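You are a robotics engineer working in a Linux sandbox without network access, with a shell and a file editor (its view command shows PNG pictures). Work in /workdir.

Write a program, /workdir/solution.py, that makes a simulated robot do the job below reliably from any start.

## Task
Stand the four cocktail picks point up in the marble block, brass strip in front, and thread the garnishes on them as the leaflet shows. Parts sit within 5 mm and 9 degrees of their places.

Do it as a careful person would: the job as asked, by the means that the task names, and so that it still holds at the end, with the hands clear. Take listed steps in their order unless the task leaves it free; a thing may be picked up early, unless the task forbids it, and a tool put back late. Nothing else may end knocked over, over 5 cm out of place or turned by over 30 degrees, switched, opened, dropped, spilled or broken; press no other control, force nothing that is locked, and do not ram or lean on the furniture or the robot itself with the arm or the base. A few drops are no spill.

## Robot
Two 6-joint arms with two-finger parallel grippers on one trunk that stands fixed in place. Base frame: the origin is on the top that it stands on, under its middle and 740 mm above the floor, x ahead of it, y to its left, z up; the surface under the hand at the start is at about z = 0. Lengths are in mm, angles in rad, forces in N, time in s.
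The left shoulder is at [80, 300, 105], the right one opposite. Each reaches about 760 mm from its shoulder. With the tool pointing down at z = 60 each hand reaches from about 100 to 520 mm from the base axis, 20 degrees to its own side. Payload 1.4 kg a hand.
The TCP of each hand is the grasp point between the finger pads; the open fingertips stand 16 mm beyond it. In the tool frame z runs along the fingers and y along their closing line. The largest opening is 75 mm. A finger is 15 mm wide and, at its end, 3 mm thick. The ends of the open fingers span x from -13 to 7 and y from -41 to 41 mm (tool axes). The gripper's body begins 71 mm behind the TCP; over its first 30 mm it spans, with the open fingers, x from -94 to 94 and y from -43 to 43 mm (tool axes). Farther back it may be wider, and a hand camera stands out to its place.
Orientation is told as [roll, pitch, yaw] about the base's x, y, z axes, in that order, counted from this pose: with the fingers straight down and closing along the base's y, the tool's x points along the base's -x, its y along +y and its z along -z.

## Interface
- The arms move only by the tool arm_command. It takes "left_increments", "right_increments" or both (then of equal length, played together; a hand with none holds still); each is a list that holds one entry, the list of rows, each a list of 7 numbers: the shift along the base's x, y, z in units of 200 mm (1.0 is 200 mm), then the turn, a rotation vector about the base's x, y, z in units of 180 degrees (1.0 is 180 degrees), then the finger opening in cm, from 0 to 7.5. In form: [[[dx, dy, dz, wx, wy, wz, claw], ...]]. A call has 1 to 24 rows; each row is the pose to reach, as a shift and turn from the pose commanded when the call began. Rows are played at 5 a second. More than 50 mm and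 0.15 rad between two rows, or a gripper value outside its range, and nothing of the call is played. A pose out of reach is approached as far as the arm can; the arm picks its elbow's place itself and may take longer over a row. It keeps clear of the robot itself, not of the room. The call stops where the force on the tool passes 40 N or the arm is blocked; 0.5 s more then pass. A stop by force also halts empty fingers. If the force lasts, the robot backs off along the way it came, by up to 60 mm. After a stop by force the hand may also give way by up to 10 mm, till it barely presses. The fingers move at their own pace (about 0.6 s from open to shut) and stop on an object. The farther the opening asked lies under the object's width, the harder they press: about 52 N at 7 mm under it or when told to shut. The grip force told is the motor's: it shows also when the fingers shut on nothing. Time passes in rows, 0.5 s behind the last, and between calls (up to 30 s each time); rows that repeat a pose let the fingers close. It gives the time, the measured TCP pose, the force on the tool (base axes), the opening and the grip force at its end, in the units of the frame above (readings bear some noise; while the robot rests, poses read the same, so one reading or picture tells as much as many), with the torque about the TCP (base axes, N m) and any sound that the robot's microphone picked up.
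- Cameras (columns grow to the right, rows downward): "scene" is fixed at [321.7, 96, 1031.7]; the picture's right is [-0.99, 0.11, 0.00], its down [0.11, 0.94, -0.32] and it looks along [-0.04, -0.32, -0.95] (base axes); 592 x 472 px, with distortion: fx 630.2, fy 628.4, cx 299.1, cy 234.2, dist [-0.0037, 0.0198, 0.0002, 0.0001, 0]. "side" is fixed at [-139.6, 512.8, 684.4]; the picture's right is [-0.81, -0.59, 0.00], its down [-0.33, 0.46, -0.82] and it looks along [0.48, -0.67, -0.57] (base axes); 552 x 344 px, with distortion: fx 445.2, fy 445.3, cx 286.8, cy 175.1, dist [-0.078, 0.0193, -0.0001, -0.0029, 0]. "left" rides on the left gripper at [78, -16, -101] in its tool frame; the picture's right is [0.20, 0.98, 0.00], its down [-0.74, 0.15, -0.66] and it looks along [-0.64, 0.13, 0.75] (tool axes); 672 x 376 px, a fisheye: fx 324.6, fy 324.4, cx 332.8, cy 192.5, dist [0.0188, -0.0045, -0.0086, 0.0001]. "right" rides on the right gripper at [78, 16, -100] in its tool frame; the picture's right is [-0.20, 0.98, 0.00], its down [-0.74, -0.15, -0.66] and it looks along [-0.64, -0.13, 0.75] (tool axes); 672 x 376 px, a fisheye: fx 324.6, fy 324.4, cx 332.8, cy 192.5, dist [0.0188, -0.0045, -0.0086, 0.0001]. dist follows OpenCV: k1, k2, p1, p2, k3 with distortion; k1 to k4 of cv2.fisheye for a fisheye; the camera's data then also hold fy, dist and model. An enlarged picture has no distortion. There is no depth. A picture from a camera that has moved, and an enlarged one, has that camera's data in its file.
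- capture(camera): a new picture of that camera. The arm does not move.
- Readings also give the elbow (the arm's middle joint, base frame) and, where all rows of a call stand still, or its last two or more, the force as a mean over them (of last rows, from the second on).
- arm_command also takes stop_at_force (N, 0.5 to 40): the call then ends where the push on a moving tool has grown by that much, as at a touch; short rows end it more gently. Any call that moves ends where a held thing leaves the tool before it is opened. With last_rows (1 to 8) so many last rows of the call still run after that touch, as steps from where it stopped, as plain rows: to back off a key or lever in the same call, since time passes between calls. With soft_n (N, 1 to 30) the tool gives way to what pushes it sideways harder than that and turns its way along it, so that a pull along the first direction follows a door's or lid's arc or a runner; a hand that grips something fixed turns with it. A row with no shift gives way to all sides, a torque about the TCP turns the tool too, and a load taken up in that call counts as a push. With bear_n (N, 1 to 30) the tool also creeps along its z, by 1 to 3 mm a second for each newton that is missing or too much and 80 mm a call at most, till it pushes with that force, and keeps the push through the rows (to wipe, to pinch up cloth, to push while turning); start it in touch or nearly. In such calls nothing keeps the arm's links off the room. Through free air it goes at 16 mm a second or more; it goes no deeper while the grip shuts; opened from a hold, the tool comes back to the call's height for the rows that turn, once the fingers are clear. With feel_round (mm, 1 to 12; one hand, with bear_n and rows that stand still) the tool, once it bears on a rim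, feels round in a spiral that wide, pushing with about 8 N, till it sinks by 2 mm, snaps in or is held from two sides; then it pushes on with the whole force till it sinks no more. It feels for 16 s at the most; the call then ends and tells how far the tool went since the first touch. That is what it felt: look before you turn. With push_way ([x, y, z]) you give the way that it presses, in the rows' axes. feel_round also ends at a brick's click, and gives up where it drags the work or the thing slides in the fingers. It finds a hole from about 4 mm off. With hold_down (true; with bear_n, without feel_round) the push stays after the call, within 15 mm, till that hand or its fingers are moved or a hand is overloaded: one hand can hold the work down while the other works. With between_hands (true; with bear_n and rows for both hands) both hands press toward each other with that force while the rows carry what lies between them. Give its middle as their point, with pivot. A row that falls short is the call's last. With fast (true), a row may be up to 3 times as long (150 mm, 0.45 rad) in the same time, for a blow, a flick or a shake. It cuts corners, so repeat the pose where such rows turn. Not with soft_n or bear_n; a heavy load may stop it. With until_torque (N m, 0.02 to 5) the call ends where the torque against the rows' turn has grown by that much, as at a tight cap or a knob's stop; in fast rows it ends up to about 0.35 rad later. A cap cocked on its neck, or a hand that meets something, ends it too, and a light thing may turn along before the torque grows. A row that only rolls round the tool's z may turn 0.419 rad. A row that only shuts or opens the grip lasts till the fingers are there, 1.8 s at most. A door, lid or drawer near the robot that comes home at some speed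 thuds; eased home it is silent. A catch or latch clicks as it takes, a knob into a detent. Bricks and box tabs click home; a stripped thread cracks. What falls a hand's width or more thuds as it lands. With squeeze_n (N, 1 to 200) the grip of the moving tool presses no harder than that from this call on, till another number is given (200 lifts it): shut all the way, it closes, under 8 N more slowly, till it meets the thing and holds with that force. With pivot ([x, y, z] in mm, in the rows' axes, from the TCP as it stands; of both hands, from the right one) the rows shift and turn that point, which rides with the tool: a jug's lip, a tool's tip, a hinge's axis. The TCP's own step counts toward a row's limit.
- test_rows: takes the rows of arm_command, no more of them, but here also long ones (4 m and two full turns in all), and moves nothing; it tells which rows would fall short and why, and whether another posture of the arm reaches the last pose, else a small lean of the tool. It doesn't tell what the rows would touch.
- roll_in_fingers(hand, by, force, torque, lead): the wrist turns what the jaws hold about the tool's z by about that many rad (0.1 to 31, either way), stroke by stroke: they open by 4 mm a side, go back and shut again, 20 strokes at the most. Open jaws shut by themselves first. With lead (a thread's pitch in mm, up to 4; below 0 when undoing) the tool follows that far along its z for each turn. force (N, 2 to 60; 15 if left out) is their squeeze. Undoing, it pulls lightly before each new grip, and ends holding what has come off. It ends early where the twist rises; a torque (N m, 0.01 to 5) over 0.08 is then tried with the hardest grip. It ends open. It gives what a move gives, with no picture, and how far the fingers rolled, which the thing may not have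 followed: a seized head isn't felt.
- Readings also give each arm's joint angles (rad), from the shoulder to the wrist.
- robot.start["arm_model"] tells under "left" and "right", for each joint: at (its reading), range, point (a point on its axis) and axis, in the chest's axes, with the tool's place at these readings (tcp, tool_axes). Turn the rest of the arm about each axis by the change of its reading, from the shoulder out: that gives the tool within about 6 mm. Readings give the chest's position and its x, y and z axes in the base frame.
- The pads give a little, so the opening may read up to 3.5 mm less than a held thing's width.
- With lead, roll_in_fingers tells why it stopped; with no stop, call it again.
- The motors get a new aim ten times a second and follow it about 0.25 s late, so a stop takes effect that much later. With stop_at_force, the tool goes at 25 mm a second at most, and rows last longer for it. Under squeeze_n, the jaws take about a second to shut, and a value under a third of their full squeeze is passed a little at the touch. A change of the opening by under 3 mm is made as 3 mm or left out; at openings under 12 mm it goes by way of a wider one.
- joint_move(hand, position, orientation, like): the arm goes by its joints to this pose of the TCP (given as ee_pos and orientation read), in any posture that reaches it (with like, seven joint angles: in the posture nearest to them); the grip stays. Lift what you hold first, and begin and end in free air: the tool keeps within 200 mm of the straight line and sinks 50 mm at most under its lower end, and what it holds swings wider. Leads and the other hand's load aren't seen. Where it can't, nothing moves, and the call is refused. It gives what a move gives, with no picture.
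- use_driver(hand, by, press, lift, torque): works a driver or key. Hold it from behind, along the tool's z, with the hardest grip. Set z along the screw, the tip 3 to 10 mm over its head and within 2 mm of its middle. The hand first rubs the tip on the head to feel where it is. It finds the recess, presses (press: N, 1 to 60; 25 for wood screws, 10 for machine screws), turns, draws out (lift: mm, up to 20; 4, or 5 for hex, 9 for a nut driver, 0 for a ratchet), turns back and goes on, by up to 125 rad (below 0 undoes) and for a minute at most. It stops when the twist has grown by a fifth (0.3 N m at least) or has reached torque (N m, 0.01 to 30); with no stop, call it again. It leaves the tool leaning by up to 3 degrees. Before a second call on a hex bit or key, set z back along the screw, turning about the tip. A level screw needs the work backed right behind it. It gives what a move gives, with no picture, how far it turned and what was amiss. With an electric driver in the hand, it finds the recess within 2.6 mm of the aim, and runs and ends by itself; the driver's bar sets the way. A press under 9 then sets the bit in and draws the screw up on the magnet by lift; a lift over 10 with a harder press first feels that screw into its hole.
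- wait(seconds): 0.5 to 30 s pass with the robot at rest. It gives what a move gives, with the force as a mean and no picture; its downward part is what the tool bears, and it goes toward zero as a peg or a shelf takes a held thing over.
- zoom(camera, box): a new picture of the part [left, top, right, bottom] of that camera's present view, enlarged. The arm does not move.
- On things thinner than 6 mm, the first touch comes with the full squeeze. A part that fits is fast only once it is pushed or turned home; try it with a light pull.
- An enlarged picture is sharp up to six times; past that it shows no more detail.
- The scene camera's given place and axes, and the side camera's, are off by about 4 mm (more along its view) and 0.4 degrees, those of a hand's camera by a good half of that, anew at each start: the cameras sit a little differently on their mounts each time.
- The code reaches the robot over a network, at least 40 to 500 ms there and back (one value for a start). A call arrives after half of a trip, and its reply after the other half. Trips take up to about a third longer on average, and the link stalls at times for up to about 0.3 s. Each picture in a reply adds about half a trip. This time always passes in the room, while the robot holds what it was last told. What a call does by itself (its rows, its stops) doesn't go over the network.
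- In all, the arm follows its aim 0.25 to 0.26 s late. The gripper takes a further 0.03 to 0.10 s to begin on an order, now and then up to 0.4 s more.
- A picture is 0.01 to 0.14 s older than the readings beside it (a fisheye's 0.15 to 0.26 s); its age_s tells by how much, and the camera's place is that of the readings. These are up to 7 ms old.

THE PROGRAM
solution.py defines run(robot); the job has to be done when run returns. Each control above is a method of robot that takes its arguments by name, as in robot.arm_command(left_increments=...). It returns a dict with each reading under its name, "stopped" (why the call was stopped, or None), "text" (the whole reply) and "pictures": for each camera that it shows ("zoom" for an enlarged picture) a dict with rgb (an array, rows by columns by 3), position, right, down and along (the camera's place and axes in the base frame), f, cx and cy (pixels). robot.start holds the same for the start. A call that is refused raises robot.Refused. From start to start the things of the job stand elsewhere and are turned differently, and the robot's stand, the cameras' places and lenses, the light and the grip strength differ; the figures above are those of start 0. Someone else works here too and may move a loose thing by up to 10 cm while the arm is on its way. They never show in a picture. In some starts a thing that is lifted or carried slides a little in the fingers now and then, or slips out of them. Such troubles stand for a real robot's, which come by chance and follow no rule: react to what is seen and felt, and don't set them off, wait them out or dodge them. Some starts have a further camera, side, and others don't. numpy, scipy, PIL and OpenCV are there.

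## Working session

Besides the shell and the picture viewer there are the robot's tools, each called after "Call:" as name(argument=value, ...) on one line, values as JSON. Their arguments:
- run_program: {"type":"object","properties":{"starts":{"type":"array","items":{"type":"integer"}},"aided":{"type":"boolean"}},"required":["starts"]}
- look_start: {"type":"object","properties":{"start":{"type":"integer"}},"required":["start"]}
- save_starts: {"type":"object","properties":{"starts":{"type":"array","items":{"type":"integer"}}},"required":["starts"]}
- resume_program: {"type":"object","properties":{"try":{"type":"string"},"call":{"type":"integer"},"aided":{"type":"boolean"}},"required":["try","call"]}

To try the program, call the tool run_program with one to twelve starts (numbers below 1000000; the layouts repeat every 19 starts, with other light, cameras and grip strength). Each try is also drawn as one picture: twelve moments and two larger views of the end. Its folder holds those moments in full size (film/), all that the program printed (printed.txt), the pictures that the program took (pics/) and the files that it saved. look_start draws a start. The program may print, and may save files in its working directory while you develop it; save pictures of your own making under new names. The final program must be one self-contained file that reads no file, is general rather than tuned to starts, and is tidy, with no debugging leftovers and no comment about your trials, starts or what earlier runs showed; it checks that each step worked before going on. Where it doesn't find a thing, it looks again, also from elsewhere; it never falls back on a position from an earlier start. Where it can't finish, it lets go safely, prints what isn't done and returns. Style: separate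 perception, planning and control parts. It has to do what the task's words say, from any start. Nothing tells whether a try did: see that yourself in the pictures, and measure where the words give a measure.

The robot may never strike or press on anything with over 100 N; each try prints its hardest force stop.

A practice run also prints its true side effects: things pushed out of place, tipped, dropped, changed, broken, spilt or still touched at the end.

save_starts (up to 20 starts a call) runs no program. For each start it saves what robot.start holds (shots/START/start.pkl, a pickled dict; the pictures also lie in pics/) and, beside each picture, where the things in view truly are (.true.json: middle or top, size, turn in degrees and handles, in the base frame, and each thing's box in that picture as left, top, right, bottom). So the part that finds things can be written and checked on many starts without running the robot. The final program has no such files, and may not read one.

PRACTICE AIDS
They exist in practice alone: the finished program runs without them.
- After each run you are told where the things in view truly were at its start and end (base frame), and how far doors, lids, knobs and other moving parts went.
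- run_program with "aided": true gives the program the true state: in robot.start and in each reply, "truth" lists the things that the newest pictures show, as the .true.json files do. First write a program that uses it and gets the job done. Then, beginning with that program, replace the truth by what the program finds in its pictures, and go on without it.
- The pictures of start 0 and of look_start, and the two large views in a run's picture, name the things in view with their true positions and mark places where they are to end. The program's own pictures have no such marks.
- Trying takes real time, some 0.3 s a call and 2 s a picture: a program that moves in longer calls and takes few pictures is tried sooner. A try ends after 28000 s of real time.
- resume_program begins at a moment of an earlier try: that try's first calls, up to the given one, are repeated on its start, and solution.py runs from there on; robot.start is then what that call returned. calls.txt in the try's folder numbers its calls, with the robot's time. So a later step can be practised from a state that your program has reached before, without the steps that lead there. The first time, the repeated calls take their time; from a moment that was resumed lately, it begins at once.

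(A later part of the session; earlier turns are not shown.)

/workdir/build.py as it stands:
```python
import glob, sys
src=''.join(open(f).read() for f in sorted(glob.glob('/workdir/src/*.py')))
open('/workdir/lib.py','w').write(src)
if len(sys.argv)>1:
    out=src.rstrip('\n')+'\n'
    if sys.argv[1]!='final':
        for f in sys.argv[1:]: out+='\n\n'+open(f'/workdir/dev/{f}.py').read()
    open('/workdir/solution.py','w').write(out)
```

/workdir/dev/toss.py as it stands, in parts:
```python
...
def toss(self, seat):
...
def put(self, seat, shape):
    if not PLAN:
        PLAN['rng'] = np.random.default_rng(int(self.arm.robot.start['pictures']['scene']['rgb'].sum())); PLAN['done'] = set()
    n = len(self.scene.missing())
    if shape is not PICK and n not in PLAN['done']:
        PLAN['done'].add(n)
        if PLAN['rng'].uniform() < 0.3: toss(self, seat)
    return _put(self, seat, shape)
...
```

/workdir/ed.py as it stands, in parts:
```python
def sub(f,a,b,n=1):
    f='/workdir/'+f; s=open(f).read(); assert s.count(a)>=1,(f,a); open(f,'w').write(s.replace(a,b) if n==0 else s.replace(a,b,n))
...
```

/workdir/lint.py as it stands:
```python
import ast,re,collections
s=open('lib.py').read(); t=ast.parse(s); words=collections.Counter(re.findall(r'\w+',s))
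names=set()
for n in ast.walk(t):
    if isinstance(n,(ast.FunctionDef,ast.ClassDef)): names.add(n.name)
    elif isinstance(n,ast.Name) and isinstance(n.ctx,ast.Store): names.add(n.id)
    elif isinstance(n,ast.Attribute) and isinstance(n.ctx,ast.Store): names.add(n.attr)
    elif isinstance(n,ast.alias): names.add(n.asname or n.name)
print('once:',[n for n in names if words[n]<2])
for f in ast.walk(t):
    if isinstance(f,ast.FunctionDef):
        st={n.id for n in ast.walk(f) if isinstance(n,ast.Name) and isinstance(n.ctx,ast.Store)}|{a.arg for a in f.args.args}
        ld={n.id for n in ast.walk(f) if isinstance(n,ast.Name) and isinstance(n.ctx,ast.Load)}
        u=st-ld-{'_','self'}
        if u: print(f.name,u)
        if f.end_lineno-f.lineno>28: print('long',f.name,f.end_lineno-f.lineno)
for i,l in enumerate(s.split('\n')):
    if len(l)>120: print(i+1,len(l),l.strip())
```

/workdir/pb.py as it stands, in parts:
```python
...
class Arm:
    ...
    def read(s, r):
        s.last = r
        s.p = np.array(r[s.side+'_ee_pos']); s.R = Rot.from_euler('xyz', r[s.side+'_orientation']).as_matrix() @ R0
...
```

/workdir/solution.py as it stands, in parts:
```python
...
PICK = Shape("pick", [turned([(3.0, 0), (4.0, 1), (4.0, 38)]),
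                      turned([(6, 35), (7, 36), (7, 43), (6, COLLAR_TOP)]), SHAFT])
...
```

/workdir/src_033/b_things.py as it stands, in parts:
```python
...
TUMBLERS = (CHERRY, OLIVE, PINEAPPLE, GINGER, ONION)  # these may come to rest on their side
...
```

```bash
cd /workdir && cat src/f_plan.py src/g_arm.py
```

```text
# ======================================================================================
# Planning
# ======================================================================================

CLEAR_HEIGHT = 145.0  # whatever the hand carries passes over the picks' points at this height
LIFT = 28.0  # a thing is lifted straight up by this much
CLOSING_STEP = 3.0  # under a light squeeze the fingers shut in such steps
AMPLE_ROOM, LINK_RADIUS, BODY_RADIUS = 15.0, 50.0, 41.0
NEAREST_WRIST, LEAST_SLACK, AMPLE_SLACK = 70.0, 0.04, 0.15
NIMBLE_REACH = 260.0  # this far from the arm's base the hand can tilt most
SURVEY_STATIONS = [  # the arm's bearing, reach and height, the hand's heading from that bearing, and its tilt
    (0, 330, 165, 0, 15), (8, 330, 175, -45, 5), (12, 250, 240, -45, 0), (15, 240, 165, -90, -10),
    (5, 170, 190, -15, 0), (22, 210, 240, 80, -10), (15, 300, 165, 85, 10), (25, 330, 165, 40, 20),
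    (25, 250, 280, -10, 0), (25, 300, 165, -90, 20), (30, 190, 165, -85, 10), (35, 160, 165, -10, 0),
    (45, 240, 200, 40, -10), (62, 260, 215, -25, 0), (60, 190, 165, -65, 0), (54, 300, 240, -80, 0),
    (40, 340, 165, -35, 20), (20, 330, 165, 0, 32)]

LOOKOUT = np.array([225.0, 205.0, 245.0])  # the left hand's post
OUTLOOKS = [(0, [0, 0, 0]), (14, [60, 10, 20]), (7, [0, -15, 55])]  # turns of the survey, with shifts of that post

Choice = namedtuple("Choice", "merit plan")
Source = namedtuple("Source", "place tool_axes")  # where and how a thing was taken
Surroundings = namedtuple("Surroundings", "points right_limit heading")


def upright_holds(shape):
    """Poses of a standing thing in the tilted tool's frame: a pick held by its shaft, a garnish low down."""
    heights = (COLLAR_TOP + 6, COLLAR_TOP + 28) if shape is PICK else (min(shape.height / 5, 4),)
    for (rank, height), tilt in product(enumerate(heights), range(20, 44, 3)):
        axes = tool_axes(0.0, tilt * DEG)
        yield Choice(-rank - abs(tilt - 28) / 5, Pose([-1.5, 0, height] - axes @ FINGER_CORNER, axes).inverse())


def open_heading(place):
    """The right hand's heading at which the left camera sees in between its fingers."""
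    return bearing(LOOKOUT - place) - 125 * DEG


def grip_width(shape):
    return 2 * SHAFT_RADIUS if shape is PICK else shape.width


def free_opening(shape):
    """An opening that clears the thing, and from which a closing step ends just far enough inside it."""
    steps = 4 if shape.width > 45 else 5
    return max(grip_width(shape) + steps * CLOSING_STEP - 1.6, 22)


def hand_distance(tool, opening, points, most):
    """How near the hand and its camera come to the points, if that is less than the most."""
    points = points[length(points - tool.outward([0, 0, -70])) < 160 + most]
    for part in (*hand_things(tool, opening), Thing(HAND_CAMERA, tool)):
        near = part.pose.inward(points)
        near = near[part.shape.bounds.distance(near) < most]
        most = min(solid.distance(near).min(initial=most) for solid in part.shape.solids)
    return most


class Planner:
    """Chooses tool poses that the arm reaches and that keep it clear of everything else."""

    def __init__(self, calibration):
        self.calibration, self.kinematics = calibration, calibration.kinematics
        self.base = self.kinematics.pivots[0]

    def slack(self, postures):
        """How far the postures are from a joint's limit; none is left where the wrist is nearly over the base."""
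        wrist_reach = length((self.kinematics.chain(postures)[1][..., 3, :] - self.base)[..., :2])
        return self.kinematics.slack(self.calibration.motors(postures)) * (wrist_reach > NEAREST_WRIST)

    def raised(self, pose, z):
        """The pose at another height, leaning or also moved away from the base if the wrist needs that."""
        outward = unit((pose.p - self.base) * [1, 1, 0])
        options = np.array(sorted(product(range(0, 40, 2), range(0, 120, 12)), key=sum))  # degrees and mm
        swivel = self.kinematics.solve(pose)[0]
        for batch in np.split(options, 10):
            leans, shifts = turn(batch[:, :1] * DEG * np.cross(outward, UP)), batch[:, 1:] * outward
            poses = Pose([*pose.p[:2], z] + shifts, leans @ pose.R)
            postures = self.kinematics.solve(poses)
            for index in np.flatnonzero((self.slack(postures) > LEAST_SLACK) & ~(abs(postures[:, 0] - swivel) > 0.5)):
                return Pose(poses.p[index], poses.R[index])
        raise Setback("no pose in reach above the place")

    def way_up(self, pose, z):
        """Poses that lead from this one up to a height, as straight as the wrist allows."""
        return [self.raised(pose, level) for level in np.arange(z, pose.p[2] + 8, -19)[::-1]]

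    def survey_poses(self, lowest, veer):
        """Poses above everything from which the hand camera sees the work area from all sides."""
        return [self.raised(Pose(self.base + reach * turn((angle + veer) * DEG * UP)[:, 0],
                                 tool_axes((angle + veer + heading) * DEG, tilt * DEG)), max(height, lowest))
                for angle, reach, height, heading, tilt in SURVEY_STATIONS]

    def parking_pose(self):
        return max(self.survey_poses(CLEAR_HEIGHT, 0), key=lambda pose: pose.p[2])

    def lookout_pose(self, post, place):
        """The left hand's pose at the post from which its camera sees the place between the open fingers."""
        return self.raised(Pose(post, tool_axes(bearing(place - post) - 2 * DEG, 32 * DEG)), post[2])

    def surroundings(self, thing, others, heading):
        """Points on all that stands round the thing, the y beyond which there may be a wall, and the best heading."""
        marks = self.calibration.landmarks[self.calibration.landmarks[:, 2] > 45]
        crowded = (length(marks[:, None] - marks) < 25).sum(1) > 4
        skins = [other.pose.outward(other.shape.skin) for other in others
                 if length((other.pose.p - thing.pose.p)[:2]) > 10]
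        rightmost = np.vstack([thing.pose.outward(thing.shape.skin), *skins])[:, 1].min()
        return Surroundings(np.vstack([marks[crowded], *skins]), min(self.base[1] - 105, rightmost - 45), heading)

    def room(self, posture, opening, surroundings):
        """The least room that the arm has, in this posture, to its surroundings and to the robot's own body."""
        tool, pivots, _ = self.kinematics.chain(posture)
        rightmost = min(hand_corners(tool, opening)[:, 1].min(), pivots[2:, 1].min() - LINK_RADIUS)
        wrist = length(surroundings.points[:, None] - np.linspace(*pivots[3:5], 3)).min() - LINK_RADIUS
        lowest = corners(Thing(HAND_BODY, tool), Thing(HAND_CAMERA, tool))[:, 2].min()
        room = min(AMPLE_ROOM, rightmost - surroundings.right_limit, wrist, lowest)
        low = surroundings.points[:, 2] < 14  # only the fingertips come near these, and need less room
        room = hand_distance(tool, opening, surroundings.points[~low], room)
        room = 2.5 * hand_distance(tool, opening, surroundings.points[low], room / 2.5)
        tool, pivots, _ = self.kinematics.chain(self.calibration.motors(posture))
        mast, column, upper_arm = (0 * UP, 450 * UP), (self.base * [1, 1, 0], self.base), pivots[1:3]
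        body = np.vstack([np.linspace(*ends, 25) for ends in (mast, column, upper_arm)])
        return hand_distance(tool, opening, body, room + BODY_RADIUS) - BODY_RADIUS

    def best_spin(self, thing, hold, rise, surroundings):
        """Of the poses in which the thing looks the same, the best to have it in this hold, and its merit.

        The hand has room and reach there and up to the rise above.
        """
        spins = np.arange(0, 360, 90 if thing.shape.yaws else 7.5)[:, None] * DEG * UP
        poses = thing.pose @ Pose(0 * spins, turn(spins))
        tools = (poses @ hold.inverse()).shifted([[0 * UP], [rise * UP]])
        postures = self.kinematics.solve(tools)
        slack = self.slack(postures).min(0)
        ease = 1 - AMPLE_SLACK / slack.clip(0.005, AMPLE_SLACK) - 3 * wrap(tools.yaw - surroundings.heading) ** 2
        best, opening = Choice(-np.inf, None), free_opening(thing.shape)
        for index in np.argsort(-ease):
            if slack[index] > 0 and ease[index] > best.merit:
                room = min(self.room(posture, opening, surroundings) for posture in postures[:, index])
                merit = ease[index] + 3 * (1 - AMPLE_ROOM / max(room, 1))
                if room > 1 and merit > best.merit:
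                    best = Choice(merit, Pose(poses.p[index], poses.R[index]))
        return best

    def taking(self, thing, goal, rise, others):
        """The thing as spun for the best hold that serves both here and at the goal, and that hold."""
        placed, best = Thing(thing.shape, goal), Choice(-np.inf, None)
        here = self.surroundings(thing, others, bearing(thing.pose.p - self.base))
        there = self.surroundings(placed, others, open_heading(goal.p))
        for merit, hold in upright_holds(thing.shape):
            spin = self.best_spin(thing, hold, LIFT, here)
            merit += spin.merit + self.best_spin(placed, hold, rise, there).merit
            if merit > best.merit:
                best = Choice(merit, (Thing(thing.shape, spin.plan), hold))
        return best.plan

    def setting(self, held, goal, rise, others):
        """The pose in which the held thing is best set at the goal; None if it can't be as it is held."""
        placed = Thing(held.shape, goal)
        return self.best_spin(placed, held.pose, rise, self.surroundings(placed, others, open_heading(goal.p))).plan

    def returning(self, held, source, others):
        """The tool's pose that has the held thing back where it came from, as upright as the arm allows."""
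        righting = turn_between(np.eye(3), swing(source.tool_axes @ held.pose.axis, UP))
        surroundings = self.surroundings(Thing(held.shape, Pose(source.place)), others, None)
        for share in np.linspace(1, 0, 11):
            tool = Pose(0 * UP, turn(share * righting) @ source.tool_axes)
            thing = held._replace(pose=tool @ held.pose)
            lowest = corners(thing, *hand_things(tool, free_opening(held.shape)))[:, 2].min()
            tool = tool.shifted(source.place - [*thing.pose.p[:2], lowest - 2])
            posture = self.kinematics.solve(tool)
            if self.slack(posture) > 0 and self.room(posture, free_opening(held.shape), surroundings) > 1:
                break
        return tool

    def stances(self, thing, heading, floor, others):
        """The tool's poses, at any tilt, that have the thing between the pads and a free way down to it."""
        surroundings, middle = self.surroundings(thing, others, None), middle_of(thing)
        middle[2] = max(middle[2], corners(thing)[:, 2].min() + 7)
        ground = np.vstack([corners(thing, *others), self.base]) * [1, 1, 0]
        known_ground = Solid(np.vstack([ground, ground + 600 * UP]))  # unknown things may stand round it
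        points, opening = surroundings.points, free_opening(thing.shape) + CLOSING_STEP
        points = points[(points[:, 2] > middle[2] - 7) | (length(points - middle) > 35)]
        shadows = np.vstack([points - depth * UP for depth in (20, 40, 60, 80)])
        surroundings = surroundings._replace(points=np.vstack([points, shadows[shadows[:, 2] > middle[2] - 7]]))
        turns, tilts = np.array(list(product(range(0, 360, 15), range(-50, 61, 5)))).T * DEG
        axes = tool_axes(heading + turns, tilts)
        tools = Pose(middle - axes @ PAD_MIDDLE, axes)
        postures = self.kinematics.solve(tools.shifted([[0 * UP], [LIFT * UP]]))
        slack = self.slack(postures).min(0)
        for index in np.flatnonzero(slack > LEAST_SLACK):
            tool = Pose(tools.p[index], axes[index])
            hand = hand_corners(tool, opening)
            above_floor = hand[:, 2] > np.minimum(floor + 8, middle[2] - 8 + length(hand - middle) / 12)
            if above_floor.all() and (known_ground.distance(hand) < 20 + hand[:, 2] / 5).all():
                room = self.room(postures[0, index], opening, surroundings)
                if room > 1:
                    yield Choice(-AMPLE_SLACK / min(slack[index], AMPLE_SLACK) - 3 * AMPLE_ROOM / room, tool)

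    def righting(self, thing, holder, others):
        """The tool's poses to take a fallen garnish and to stand it on the holder, where the hand can tilt far.

        If no grip serves for that, the garnish is laid there with its bore toward the arm, for the next grip.
        """
        floor, best = holder.pose.p[2] + TRAY_FLOOR, Choice(-np.inf, None)
        square = bearing(thing.pose.R[:, 0] if thing.pose.axis[2] > 0.98 else thing.pose.axis)
        grips = list(self.stances(thing, square, floor, others))
        for spot in holder.pose.outward(HOLDER_FLATS + (min(thing.shape.radius, 11) + 4) * UP):
            outward = (spot - self.base) * [1, 1, 0]
            for rest, grip in product(self.stances(centred(thing.shape, spot), 0.0, floor, others), grips):
                bore = rest.plan.R @ grip.plan.R.T @ thing.pose.axis
                lean, askew = np.arccos(np.abs([bore[2], bore @ unit(outward)]).clip(0, 1)) / DEG
                merit = grip.merit + rest.merit - 6 * abs(np.sin(2 * (grip.plan.yaw - square)))
                merit -= min((lean / 9) ** 3, 15 + askew / 5 + abs(length(outward) - NIMBLE_REACH) / 10)
                if merit > best.merit:
                    best = Choice(merit, (grip.plan, rest.plan))
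        return best.plan


# ======================================================================================
# Control
# ======================================================================================

class Arm:
    """Moves an arm. Poses are true ones; the calibration turns them into what the motors are told."""

    TRAIL = np.array([5, 10, 8.5, 6.5, 7, 5]) * 1e-3  # how far a moving joint stays behind its aim
    SHOULDER, ELBOW, PITCH, YAW = 1, 2, 3, 4
    ROW_SHIFT, ROW_TURN = 45.0, 0.135

    def __init__(self, robot, side):
        self.robot, self.side, self.kinematics = robot, side, Kinematics(robot.start, side)
        mount = self._read_pose(robot.start).inverse() @ camera_pose(robot.start["pictures"][side])
        self.calibration = Calibration(self.kinematics, mount)
        self.motors, self.play = self.kinematics.home, np.zeros(6)
        self._read(robot.start)
        self.aim, self.claw, self.squeeze = self.motors, min(self.opening, 75.0), 30

    @property
    def joints(self):
        return self.calibration.joints(self.motors, self.play)

    @property
    def tool(self):
        return self.kinematics.pose(self.joints)

    def _read_pose(self, reply):
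        axes = Rotation.from_euler("xyz", reply[f"{self.side}_orientation"]).as_matrix() @ FINGERS_DOWN
        return Pose(reply[f"{self.side}_ee_pos"], axes)

    def _read(self, reply):
        angles = np.array(reply[f"{self.side}_joint angles"])[Kinematics.JOINTS]
        motors = np.nanmean([angles, self.kinematics.solve(self._read_pose(reply), angles)], axis=0)
        self.play = np.clip(self.play + (motors - self.motors) / Calibration.PLAY, -1, 1)
        self.motors, self.opening = motors, reply[f"{self.side}_opening"]

    def _play_rows(self, aims, **options):
        """Gives the motors these aims, one a row. Tells whether all were played."""
        aims = np.clip(aims, self.kinematics.low + 0.005, self.kinematics.high - 0.005)
        for first in range(0, len(aims), 24):
            start, poses = self.kinematics.pose(self.aim), self.kinematics.pose(aims[first:first + 24])
            shifts = poses.p.round(1) - start.p.round(1)  # in whole steps of the robot, or its rounding would add up
            rows = np.c_[shifts / 200, turn_between(start.R, poses.R) / np.pi, np.full(len(shifts), self.claw / 10)]
            options[f"{self.side}_increments"] = [rows.tolist()]
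            reply = self.robot.arm_command(squeeze_n=self.squeeze, **options)
            self._read(reply)
            if reply["stopped"] or "out of reach" in reply["text"]:
                self.aim = self.motors
                return False
            self.aim = aims[first:first + 24][-1]
        return True

    def _follow(self, postures, **options):
        """Goes through the postures, with each moving joint's aim ahead by as much as it trails."""
        offset = self.motors - self.calibration.motors(self.joints)
        aims, lead, last = [self.aim], self.aim - self.motors, self.motors
        for motors in self.calibration.motors(np.array(postures)) + offset:
            share = np.clip((np.abs(motors - self.motors) - 0.002) / 0.006, 0, 1)
            share = np.minimum(share, np.abs(motors - last) / 0.002)
            lead, last = lead + share * (np.sign(motors - last) * self.TRAIL - lead), motors
            aim = motors + lead
            before, after = self.kinematics.pose(aims[-1]), self.kinematics.pose(aim)
            rows = max(length(after.p - before.p) / self.ROW_SHIFT,
                       length(turn_between(before.R, after.R)) / self.ROW_TURN)
            aims.extend(np.linspace(aims[-1], aim, int(rows) + 2)[1:])
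        return self._play_rows(aims[1:] + aims[-1:], **options)

    def _lines(self, start, poses, step):
        """The postures on straight ways from the start posture through the poses."""
        postures = [start]
        for pose in poses:
            first = self.kinematics.pose(postures[-1])
            shift, rotation = pose.p - first.p, turn_between(first.R, pose.R)
            swivel = np.nan_to_num(abs(self.kinematics.solve(pose, postures[-1]) - postures[-1])).max()
            shares = np.linspace(0, 1, int(max(length(shift) / step, swivel / 0.08)) + 2)[1:, None]
            way = Pose(first.p + shares * shift, turn(shares * rotation) @ first.R)
            postures.extend(self.kinematics.solve(way, postures[-1]))
            if self.kinematics.slack(self.calibration.motors(np.array(postures))).min() < -0.03:
                raise Setback("the way is out of reach")
        return postures[1:]

    def _arc(self, start, pose):
        """The postures on a way by the joints to the pose, which nowhere sinks under both ends."""
        end, first = self.kinematics.solve(pose), self.kinematics.pose(start)
        rows = max(length(pose.p - first.p) / 28, length(turn_between(first.R, pose.R)) / 0.09)
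        shares = (1 - np.cos(np.linspace(0, np.pi, int(rows) + 2)[1:, None])) / 2
        postures = start + shares * (end - start)
        for _ in range(3):
            tools, pivots, axes = self.kinematics.chain(postures)
            rise = np.cross(axes[:, 1], tools.p - pivots[:, 1])[:, 2]
            postures[:, 1] += (min(first.p[2], pose.p[2]) - tools.p[:, 2]).clip(0) / rise
        return postures

    def travel(self, first, *further):
        """Swings over to a pose, and goes straight on from there through any further ones."""
        postures = self._arc(self.joints, first)
        if not self._follow([*postures, *self._lines(postures[-1], further, 20)]):
            raise Setback("the arm was stopped on its way")

    def glide(self, *poses, step=12.0, **options):
        """Goes straight through the poses. Tells whether nothing stopped it."""
        return not poses or self._follow(self._lines(self.joints, poses, step), **options)

    def _levers(self, point):
        """Where a point that rides on the tool is, and how each joint moves it."""
        tool, pivots, axes = self.kinematics.chain(self.joints)
        return tool.outward(point), np.cross(axes, tool.outward(point) - pivots)

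    def _correction(self, point, place, by_dipping):
        """The turn of each joint that brings the point to the place, and the shift that each gives it."""
        joints = [self.SHOULDER if by_dipping else self.ELBOW, self.PITCH, self.YAW]
        (here, levers), way = self._levers(point), np.zeros(6)
        used = levers[joints]
        way[joints] = np.linalg.solve(used @ used.T + 200 * np.eye(3), used @ (place - here))
        way[self.SHOULDER] = 0
        return way, way[:, None] * levers

    def off_line(self, point, place):
        """By how much a dip would take a point that rides on the tool past the place."""
        return length(self._correction(point, place, True)[1].sum(0))

    def settle(self, point, place, tolerance, by_dipping=False):
        """Brings a point that rides on the tool to the place, or to where a dip takes it there.

        The wrist does most of this, as its joints slip in the finest steps.
        """
        rest = self._relaxed()
        for _ in range(10):
            way, shifts = self._correction(point, place, by_dipping)
            if length(shifts.sum(0)) < tolerance:
                return True
            way[length(shifts) < tolerance / 2] = 0
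            strain = np.maximum((self.aim - self.motors) * np.sign(way), 0.6 * self.TRAIL)
            push = strain + np.abs(way).clip(0.0015, 0.04)
            self._play_rows([np.where(way != 0, self.motors + np.sign(way) * push, rest)] * 2)
            rest = np.where(way != 0, self._relaxed(), rest)
        return False

    def _relaxed(self):
        """An aim under which no joint slips any further."""
        return self.motors + 0.6 * (self.aim - self.motors)

    def dip(self, point, z):
        """Lowers a point that rides on the tool by the shoulder alone, so that it keeps to its arc."""
        here, levers = self._levers(point)
        start, end = self._relaxed(), self._relaxed()
        way = (z - here[2]) / levers[self.SHOULDER, 2]
        end[self.SHOULDER] = self.motors[self.SHOULDER] + way + np.sign(way) * self.TRAIL[self.SHOULDER]
        self._play_rows([*np.linspace(start, end, 7)[1:], end], stop_at_force=25)

    def holds(self, width):
        """Whether the fingers are shut on something about this wide."""
        return self.claw == 0 and max(0.85 * width - 2, 1.0) < self.opening < 1.1 * width + 1.2

    def spread(self, opening):
        """Has the next move open the fingers this far, from well below, as they stop most exactly that way."""
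        self.claw = opening - 9
        self._play_rows([self.aim] * 2)
        self.claw = opening

    def fingers(self, opening):
        """Opens or shuts the fingers with the arm at rest."""
        self._play_rows([self._relaxed()])
        self.claw = opening
        self._play_rows([self.aim] * 5)
```

```bash
cd /workdir && cat src/h_job.py; cat dev/log.py
```

```text
# ======================================================================================
# The job
# ======================================================================================

Target = namedtuple("Target", "mouth goal")


class Job:
    """Sets the parts one by one, and looks anew at everything after any setback."""

    ATTEMPTS = 6  # for each part
    PICK_SQUEEZE, FOOD_SQUEEZE = 30, 1  # N
    APPROACH, HOVER, ENTRY = 30.0, 12.0, -10.0  # heights of a part's foot over the mouth of its seat
    RELEASE = 4.5  # and over its place

    def __init__(self, robot):
        self.arm, self.setbacks = Arm(robot, "right"), (Setback, robot.Refused)
        self.calibration = self.arm.calibration
        self.eye, self.lookout = Eye(robot, self.arm), Eye(robot, Arm(robot, "left"))
        self.planner, self.scene = Planner(self.calibration), Scene()
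        self.held = self.source = None  # the thing in the fingers, in the tool's frame, and where it came from
        self.calibrated = False

    def work(self):
        failures = 0
        while self.scene.missing() and failures < self.ATTEMPTS:
            try:
                self.survey(*OUTLOOKS[max(failures - 1, 0) % len(OUTLOOKS)])
                for seat, shape in self.scene.missing():
                    self.fetch(seat, shape)
                    self.put(seat, shape)
                    failures = 0
            except self.setbacks as setback:
                print(f"Setback: {setback}")
                failures += 1

    def withdraw(self):
        """Sets down what is still held and takes the hand clear of the work."""
        for step in (self.put_back, self.park):
            try:
                step()
            except self.setbacks as setback:
                print(f"While withdrawing: {setback}")

    # ---- getting about

    def holding(self):
        """Whether the thing that was taken is still in the fingers. If it has left them, they open."""
        if self.held is not None and not self.arm.holds(grip_width(self.held.shape)):
            print(f"The {self.held.shape.name} has left the fingers")
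            self.let_go()
        return self.held is not None

    def check_hold(self):
        if not self.holding():
            raise Setback("the part is no longer in the fingers")

    def clear_height(self, axes=FINGERS_DOWN):
        """The TCP's height at which the hand, in these axes, and its load pass over everything."""
        hang = 0.0 if self.held is None else length(self.held.pose.p)
        return CLEAR_HEIGHT + max(hang, 20.0, -hand_corners(Pose(0 * UP, axes), 0)[:, 2].min())

    def rise(self):
        if not self.arm.glide(*self.planner.way_up(self.arm.tool, self.clear_height(self.arm.tool.R)), step=20):
            raise Setback("the arm was stopped on its way up")

    def go_over(self, pose):
        self.rise()
        self.arm.travel(*self.planner.way_up(pose, self.clear_height(pose.R))[::-1], pose)

    def park(self):
        self.rise()
        self.arm.travel(self.planner.parking_pose())

    # ---- looking

    def survey(self, veer, post_shift):
        """Takes the hand camera round the work area, and finds everything in its pictures."""
        holding = self.holding()
        self.rise()
        if not holding:
            self.arm.claw = 14
        views = []
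        for pose in self.planner.survey_poses(self.clear_height(), veer):
            self.arm.travel(pose)
            views.append(self.eye.look())
        if not self.calibrated:
            for view in views:
                self.calibration.add(view)
            self.calibrated = self.calibration.adjust() > 500
        for view in views:
            self.eye.locate(view)
        self.scene.take_in(Survey(views))
        self.post_lookout(LOOKOUT + post_shift)

    def post_lookout(self, post):
        """Brings the left hand's camera to the post, and learns from what it sees where it truly stands."""
        lookout, block, planner = self.lookout, self.scene.block, Planner(self.lookout.calibration)
        lookout.arm.glide(*planner.way_up(lookout.arm.tool, post[2]), step=20)
        lookout.arm.travel(planner.lookout_pose(post, block.pose.p))
        others = [*self.scene.things(without=block), *hand_things(self.arm.tool, self.arm.opening)]
        view = lookout.look()
        pose = self.calibration.resect(view)
        if pose is None:
            lookout.orient(view, block, others, first_search=3)
        else:
            lookout.correct(view, pose)
        lookout.orient(lookout.look(corners(block)), block, others, first_search=1)

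    def remeasure(self, thing, level, height, others, lean=0.005):
        """Measures the thing in a fresh picture, allowing for so much doubt about its pose."""
        points = corners(thing)
        if thing.shape is PICK:
            points[:, 2] = points[:, 2].clip(20, 90)
        views = [self.eye.look(points)]
        thing, support = measure(loosened(thing, level, height, 0.03, lean), views, others)
        if not is_there(thing, support, views):
            raise Setback(f"the {thing.shape.name} is not seen where it should be")
        return thing

    def inspect(self, thing):
        """Finds how a garnish lies, by enlarged pictures from several sides."""
        others, views = self.scene.things(without=thing), []
        for view in self.scene.survey.views_round(thing, others):
            self.go_over(view.tool)
            views.append(self.eye.look(corners(thing)))
        thing, support = find_lie(thing, views, others)
        if support < SEEN:
            raise Setback(f"the stray {thing.shape.name} is not seen where it should be")
        return thing

    def check_seat(self, seat):
        """Measures the held thing and its seat with both hand cameras. Tells where the seat is for the arm."""
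        self.check_hold()
        scene, stack, hole = self.scene, self.scene.stacks[seat], self.scene.hole(seat)
        held = loosened(self.held._replace(pose=self.arm.tool @ self.held.pose), 0.5, 0, 0.01, 0.005)
        if stack:
            base, others = loosened(scene.seated_pick(seat), 0.8, 0.6, 0, 0.03), [scene.block, *stack[1:]]
            near = self.eye.look(held.pose.p + np.outer([40, -60], UP))
        else:
            base, others = loosened(Thing(BLOCK, scene.block.pose), 0.3, 0.3, 0.002, 0.001), []
            near = self.eye.look(np.array([held.pose.p + 55 * UP, hole - 10 * UP]))
        side = self.lookout.look(np.array([held.pose.p + (30 if stack else 50) * UP, hole - 10 * UP]))
        self.lookout.orient(side, scene.block, [held, *near.screens, *sum(scene.stacks, [])])
        for shift, lean, guesses in ((2.0, 0.08, 3), (4.0, 0.35, 30)):
            pair = Pairing(slid(held, shift, lean), base, near, side, others)
            if pair.observe(pair.HELD, pair.NEAR, guesses):
                break
        else:
            self.put_back()
            raise Setback(f"the {held.shape.name} is not seen in the fingers")
        pair.observe(pair.HELD, pair.SIDE)
        pair.observe(pair.SEAT, pair.SIDE)
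        if not pair.observe(pair.SEAT, pair.NEAR, least=HALF_SEEN):
            raise Setback(f"the {base.shape.name} is not seen where it should be")
        held, base = (pair.expected(thing, pair.NEAR) for thing in (pair.HELD, pair.SEAT))
        self.held = held._replace(pose=self.arm.tool.inverse() @ held.pose)
        mouth = base.pose.outward(PICK_LENGTH * UP if stack else scene.block.pose.inward(hole))
        return Target(mouth, scene.goal(seat).p + pair.offset)

    # ---- taking a part

    def fetch(self, seat, shape):
        """Takes the farthest loose thing of this shape that there is a grip for, unless one is held already."""
        if self.holding() and self.held.shape.name == shape.name:
            return
        self.put_back()
        scene = self.scene
        alike = [thing for thing in scene.loose if thing.shape is shape]
        for thing in sorted(alike, key=lambda thing: -length(thing.pose.p - self.planner.base)):
            if scene.is_stray(thing):
                scene.take_out(thing)
                return self.retrieve(thing, seat)
            plan = self.planner.taking(thing, scene.goal(seat), self.stroke(seat), scene.things(without=thing))
            if plan is not None:
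                scene.take_out(thing)
                return self.take(*plan)
        raise Setback(f"no {shape.name} is seen that can be gripped")

    def retrieve(self, thing, seat):
        """Takes a garnish that may have fallen. If it lies on its side or in a tight place, it is first stood up."""
        scene, shape, others = self.scene, thing.shape, self.scene.things()
        for _ in range(4):
            thing = self.inspect(thing)
            if thing.pose.axis[2] > np.cos(35 * DEG):
                plan = self.planner.taking(thing, scene.goal(seat), self.stroke(seat), others)
                if plan is not None:
                    return self.take(*plan)
            plan = scene.holder and self.planner.righting(thing, scene.holder, others)
            if plan is None:
                break
            grip, rest = plan
            heading = turn(grip.yaw * UP)
            lying = centred(shape.tumbled(heading.T @ thing.pose.R), middle_of(thing), heading)
            self.take(lying, grip.inverse() @ lying.pose)
            self.lower(rest)
            self.let_go()
            thing = centred(shape, rest.outward(PAD_MIDDLE) - 4 * UP)
        raise Setback(f"the stray {shape.name} could not be stood up")

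    def take(self, thing, hold):
        """Closes in on the thing by two fresh looks, grips it and lifts it."""
        arm, shape, others = self.arm, thing.shape, self.scene.things()
        self.rise()
        arm.spread(free_opening(shape))
        way = self.planner.way_up(thing.pose @ hold.inverse(), (thing.pose @ hold.inverse()).p[2] + 45)
        self.go_over(way[-1])
        thing = self.remeasure(thing, 2.0, 1.2, others)
        arm.squeeze = self.PICK_SQUEEZE if shape is PICK else self.FOOD_SQUEEZE
        arm.glide((thing.pose @ hold.inverse()).shifted(5 * UP))
        thing = self.remeasure(thing, 0.5, 0.4, others)
        arm.settle(FINGER_CORNER, (thing.pose @ hold.inverse()).outward(FINGER_CORNER), 1.0)
        arm.fingers(0)
        if not arm.holds(grip_width(shape)):
            arm.fingers(free_opening(shape))
            raise Setback(f"the fingers did not close on the {shape.name}")
        self.held, self.source = as_gripped(thing, arm.tool, arm.opening), Source(thing.pose.p, arm.tool.R)
        arm.glide(arm.tool.shifted(LIFT * UP))
        self.check_hold()

    def put_back(self):
        """Stands the held thing, if there is one, where it was taken."""
        if not self.holding():
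            return
        tool = self.planner.returning(self.held, self.source, self.scene.things())
        for ahead in (0, 3, -3):
            if self.lower(tool.shifted(ahead * turn(tool.yaw * UP)[:, 0])):
                break
        self.let_go()

    def lower(self, tool):
        """Brings the held thing gently down with the tool in this pose. Tells whether it got there."""
        arm, foot = self.arm, self.held.pose.p
        self.go_over(self.planner.raised(tool, tool.p[2] + LIFT))
        arm.settle(foot, tool.outward(foot) + LIFT * UP, 1.0)
        arm.glide(tool, stop_at_force=12)
        return arm.tool.p[2] < tool.p[2] + 8

    def let_go(self):
        self.arm.fingers(free_opening(self.held.shape))
        self.held = None

    # ---- setting a part

    def stroke(self, seat):
        """How far a part goes straight down to its place."""
        return (self.scene.mouth(seat) - self.scene.goal(seat).p)[2] + self.APPROACH

    def carrying(self, axes, place):
        """The tool's pose that has the held thing in these axes with its foot at the place."""
        return Pose(place, axes) @ self.held.pose.inverse()

    def put(self, seat, shape):
        """Sets the held thing, lets go, and looks whether it sits in its place."""
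        scene = self.scene
        for _ in range(4):
            pose = self.planner.setting(self.held, scene.goal(seat), self.stroke(seat), scene.things())
            if pose is None:
                self.put_back()
                raise Setback(f"the {shape.name} could not be set as it was held")
            if self.insert(seat, pose.R):
                self.let_go()
                seated = self.remeasure(Thing(shape, scene.goal(seat)), 2.0, 1.5, scene.things(), 0.04)
                scene.stacks[seat].append(seated)
                return
            self.check_hold()
        if shape is not PICK:
            self.put_back()
        raise Setback(f"the {shape.name} did not go in")

    def line_up(self, seat, mouth):
        """Gets the hovering thing in line with the mouth by fresh looks. Gives the mouth, or None if it isn't."""
        arm, tolerance = self.arm, 0.45 if self.held.shape is PICK else 0.7
        for _ in range(5):
            arm.settle(self.held.pose.p, mouth, 0.7, by_dipping=True)
            mouth = self.check_seat(seat).mouth
            foot = self.held.pose.p
            if arm.tool.outward(foot)[2] < mouth[2] + self.HOVER / 3:
                break
            if arm.off_line(foot, mouth) < 1.3 and arm.settle(foot, mouth, tolerance, by_dipping=True):
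                return mouth
        return None

    def insert(self, seat, axes):
        """Brings the held thing down into its seat. Tells whether it went in."""
        arm, axis = self.arm, self.held.pose.axis
        self.go_over(self.carrying(axes, self.scene.mouth(seat) + self.APPROACH * UP))
        mouth = self.check_seat(seat).mouth
        if axis @ self.held.pose.axis < np.cos(5 * DEG):
            return False
        arm.glide(self.carrying(axes, mouth + self.HOVER * UP))
        mouth = self.line_up(seat, mouth)
        if mouth is None:
            return False
        arm.dip(self.held.pose.p, mouth[2] + self.ENTRY)
        mouth, goal = self.check_seat(seat)
        foot = arm.tool.outward(self.held.pose.p)
        if foot[2] > mouth[2] + self.ENTRY / 2 or length((foot - mouth)[:2]) > MOUTH_RADIUS:
            return False
        home = arm.tool.shifted(goal + self.RELEASE * UP - foot)
        arm.glide(home, step=8, stop_at_force=12)
        return length(arm.tool.p - home.p) < 8


def run(robot):
    job = Job(robot)
    job.work()
    job.withdraw()
    for seat, shape in job.scene.missing():
        print(f"Not done: the {shape.name} at seat {seat + 1}")
import pickle, time, traceback
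np.set_printoptions(precision=1, suppress=True, linewidth=200)
LOG = []; VIEWS = {}; NOTE = []; JOB = []; CALLS = [0]
def note(*a): NOTE.append(f'{CALLS[0]} ' + ' '.join(str(x) for x in a))
class Rec:
    def __init__(s, robot):
        s.r = robot; s.start = robot.start; s.Refused = robot.Refused; s.truth = None
        LOG.append(('start', {}, {k: v for k, v in robot.start.items()}))
    def __getattr__(s, n):
        def f(**k):
            r = getattr(s.r, n)(**k); CALLS[0] += 1
            LOG.append((n, k, {a: b for a, b in r.items() if a != 'pictures'}))
            if r.get('pictures'): s.truth = r.get('truth')
            if r.get('stopped'): note('STOPPED', r['stopped'])
            extra = [l for l in r['text'].split('\n') if not l.startswith(('clock', 'left', 'right_', 'chest', 'right joints allow', 'truth', 'head pan', 'stops so far'))]
            if extra and n == 'arm_command': note('TEXT', ' / '.join(extra)[:300])
            return r
        return f
def plain(t): return (t.shape.name, t.pose.p, t.pose.R, t.doubt)
def _wrap():
    global measure
    init = View.__init__
    def vinit(self, picture, pose=None):
        init(self, picture, pose); self.n = CALLS[0]
        VIEWS[self.n] = dict(picture=dict(picture, rgb=cv2.imencode('.png', picture['rgb'][:, :, ::-1])[1]), truth=JOB[0].truth)
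    View.__init__ = vinit
    loc = Eye.locate
    def locate(self, view):
        loc(self, view); VIEWS[view.n].update(side=self.arm.side, motors=view.motors, play=view.play, opening=view.opening, tool=(view.tool.p, view.tool.R), pose=(view.pose.p, view.pose.R))
    Eye.locate = locate
    m = measure
    def measure(thing, views, others=(), *a, **k):
        out, su = m(thing, views, others, *a, **k)
        LOG.append(('measure', dict(before=plain(thing), views=[v.n for v in views], others=[plain(o) for o in others], by=traceback.extract_stack()[-2].name), dict(after=plain(out), support=su)))
        if len(views) == 1 or su > 0.2:
            H = turn(JOB[1].arm.tool.yaw * UP)
            note('  fit', traceback.extract_stack()[-2].name[:7], thing.shape.name, f'{su:.2f}', out.pose.p, 'd', (out.pose.p - thing.pose.p) @ H, 'lean', (out.pose.axis @ H)[:2] / DEG)
        return out, su
    for name in ('glide', 'settle', 'travel', 'fingers', 'dip'):
        def mk(name, f):
            def g(self, *a, **k):
                if not a: return f(self, *a, **k)
                c = CALLS[0]; r = f(self, *a, **k); last = [l for l in LOG if l[0] == 'arm_command'][-1][2]
                if name == 'fingers': note(' fingers', a, k, '->', self.opening, last['right_grasp_force'])
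                elif name in ('settle', 'dip'):
                    if name == 'settle': self.dev_place = a[1]
                    note(' ' + name, CALLS[0] - c, r, a[1], 'err', (self.tool.outward(a[0]) - self.dev_place) @ turn(self.tool.yaw * UP), 'F', last['right_force'], 'op', self.opening)
                else:
                    pose = [x for x in a if isinstance(x, Pose)][-1]; H = turn(pose.yaw * UP)
                    pt = JOB[1].held.pose.p if JOB[1].held else FINGER_CORNER
                    note(' ' + name, CALLS[0] - c, r, pose.outward(pt), 'err', (self.tool.outward(pt) - pose.outward(pt)) @ H, 'F', last['right_force'], 'op', self.opening)
                return r
            return g
        setattr(Arm, name, mk(name, getattr(Arm, name)))
    ji = Job.__init__
    def jinit(self, robot): JOB.append(self); ji(self, robot)
    Job.__init__ = jinit
    tk = Job.take
    def take(self, thing, hold):
        g = thing.pose @ hold.inverse(); note('== TAKE', thing.shape.name, thing.pose.p, 'tilt', round(np.arccos(-g.R[2, 2]) / DEG), 'heading', round(g.yaw / DEG)); return tk(self, thing, hold)
    Job.take = take
    st = Planner.setting
    def setting(self, held, *a):
        r = st(self, held, *a); note('== PUT', held.shape.name, 'heading', r and round(Pose(0, r.R @ held.pose.R.T).yaw / DEG)); return r
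    Planner.setting = setting
    ti = Scene.take_in
    def take_in(self, survey):
        ti(self, survey); note('== SURVEY', [len(s) for s in self.stacks], [t.shape.name[:3] for t in self.loose])
    Scene.take_in = take_in
    cs = Job.check_seat
    def check_seat(self, seat):
        r = cs(self, seat); H = turn(self.arm.tool.yaw * UP); h = self.held.pose
        note(' SEAT offset', (r.goal - self.scene.goal(seat).p) @ H, 'miss', (self.arm.tool.outward(h.p) - r.mouth) @ H, 'held', h.outward(self.held.shape.height / 2 * UP), round(np.arctan2(h.axis[0], -h.axis[2]) / DEG, 1)); return r
    Job.check_seat = check_seat
    si = Setback.__init__
    def sinit(self, *a): si(self, *a); note('SETBACK', *a)
    Setback.__init__ = sinit
_wrap()
_run = run
def run(robot):
    JOB.append(Rec(robot)); t = time.time(); c = time.process_time()
    try: _run(JOB[0])
    except Exception: note(traceback.format_exc()); print(traceback.format_exc()[-100:])
    finally:
        pickle.dump(dict(log=LOG, views=VIEWS, errors=JOB[1].calibration.errors, landmarks=JOB[1].calibration.landmarks), open('log.pkl', 'wb'))
        open('notes.txt', 'w').write('\n'.join(NOTE) + '\n')
        print('calls', CALLS[0], 'real', round(time.time() - t), 'cpu', round(time.process_time() - c), [n[:60] for n in NOTE if 'STOPPED' in n][:3])
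```

```bash
cd /workdir && python3 - <<'E'
from ed import sub
sub('dev/toss.py', "if shape in TUMBLERS and n not in PLAN['done']:", "if shape is not PICK and n not in PLAN['done']:")
sub('dev/toss.py', "uniform() < 0.7", "uniform() < 0.3")
E
python3 build.py final && python3 lint.py; python3 build.py log toss && python3 -c "
import ast;ast.parse(open('/workdir/solution.py').read());print('ok')"; cat ed.py; df -h /workdir | tail -1; ls runs | tail -3
```

```text
once: ['run', '__matmul__']
ok
def sub(f,a,b,n=1):
    f='/workdir/'+f; s=open(f).read(); assert s.count(a)>=1,(f,a); open(f,'w').write(s.replace(a,b) if n==0 else s.replace(a,b,n))
def between(f,a,z,b):
    f='/workdir/'+f; s=open(f).read(); i=s.index(a); j=s.index(z,i+1) if z else len(s); open(f,'w').write(s[:i]+b+s[j:])
/dev/vda        252G   22G   60G  27% /
033_start1127
033_start1128
033_start1129
```

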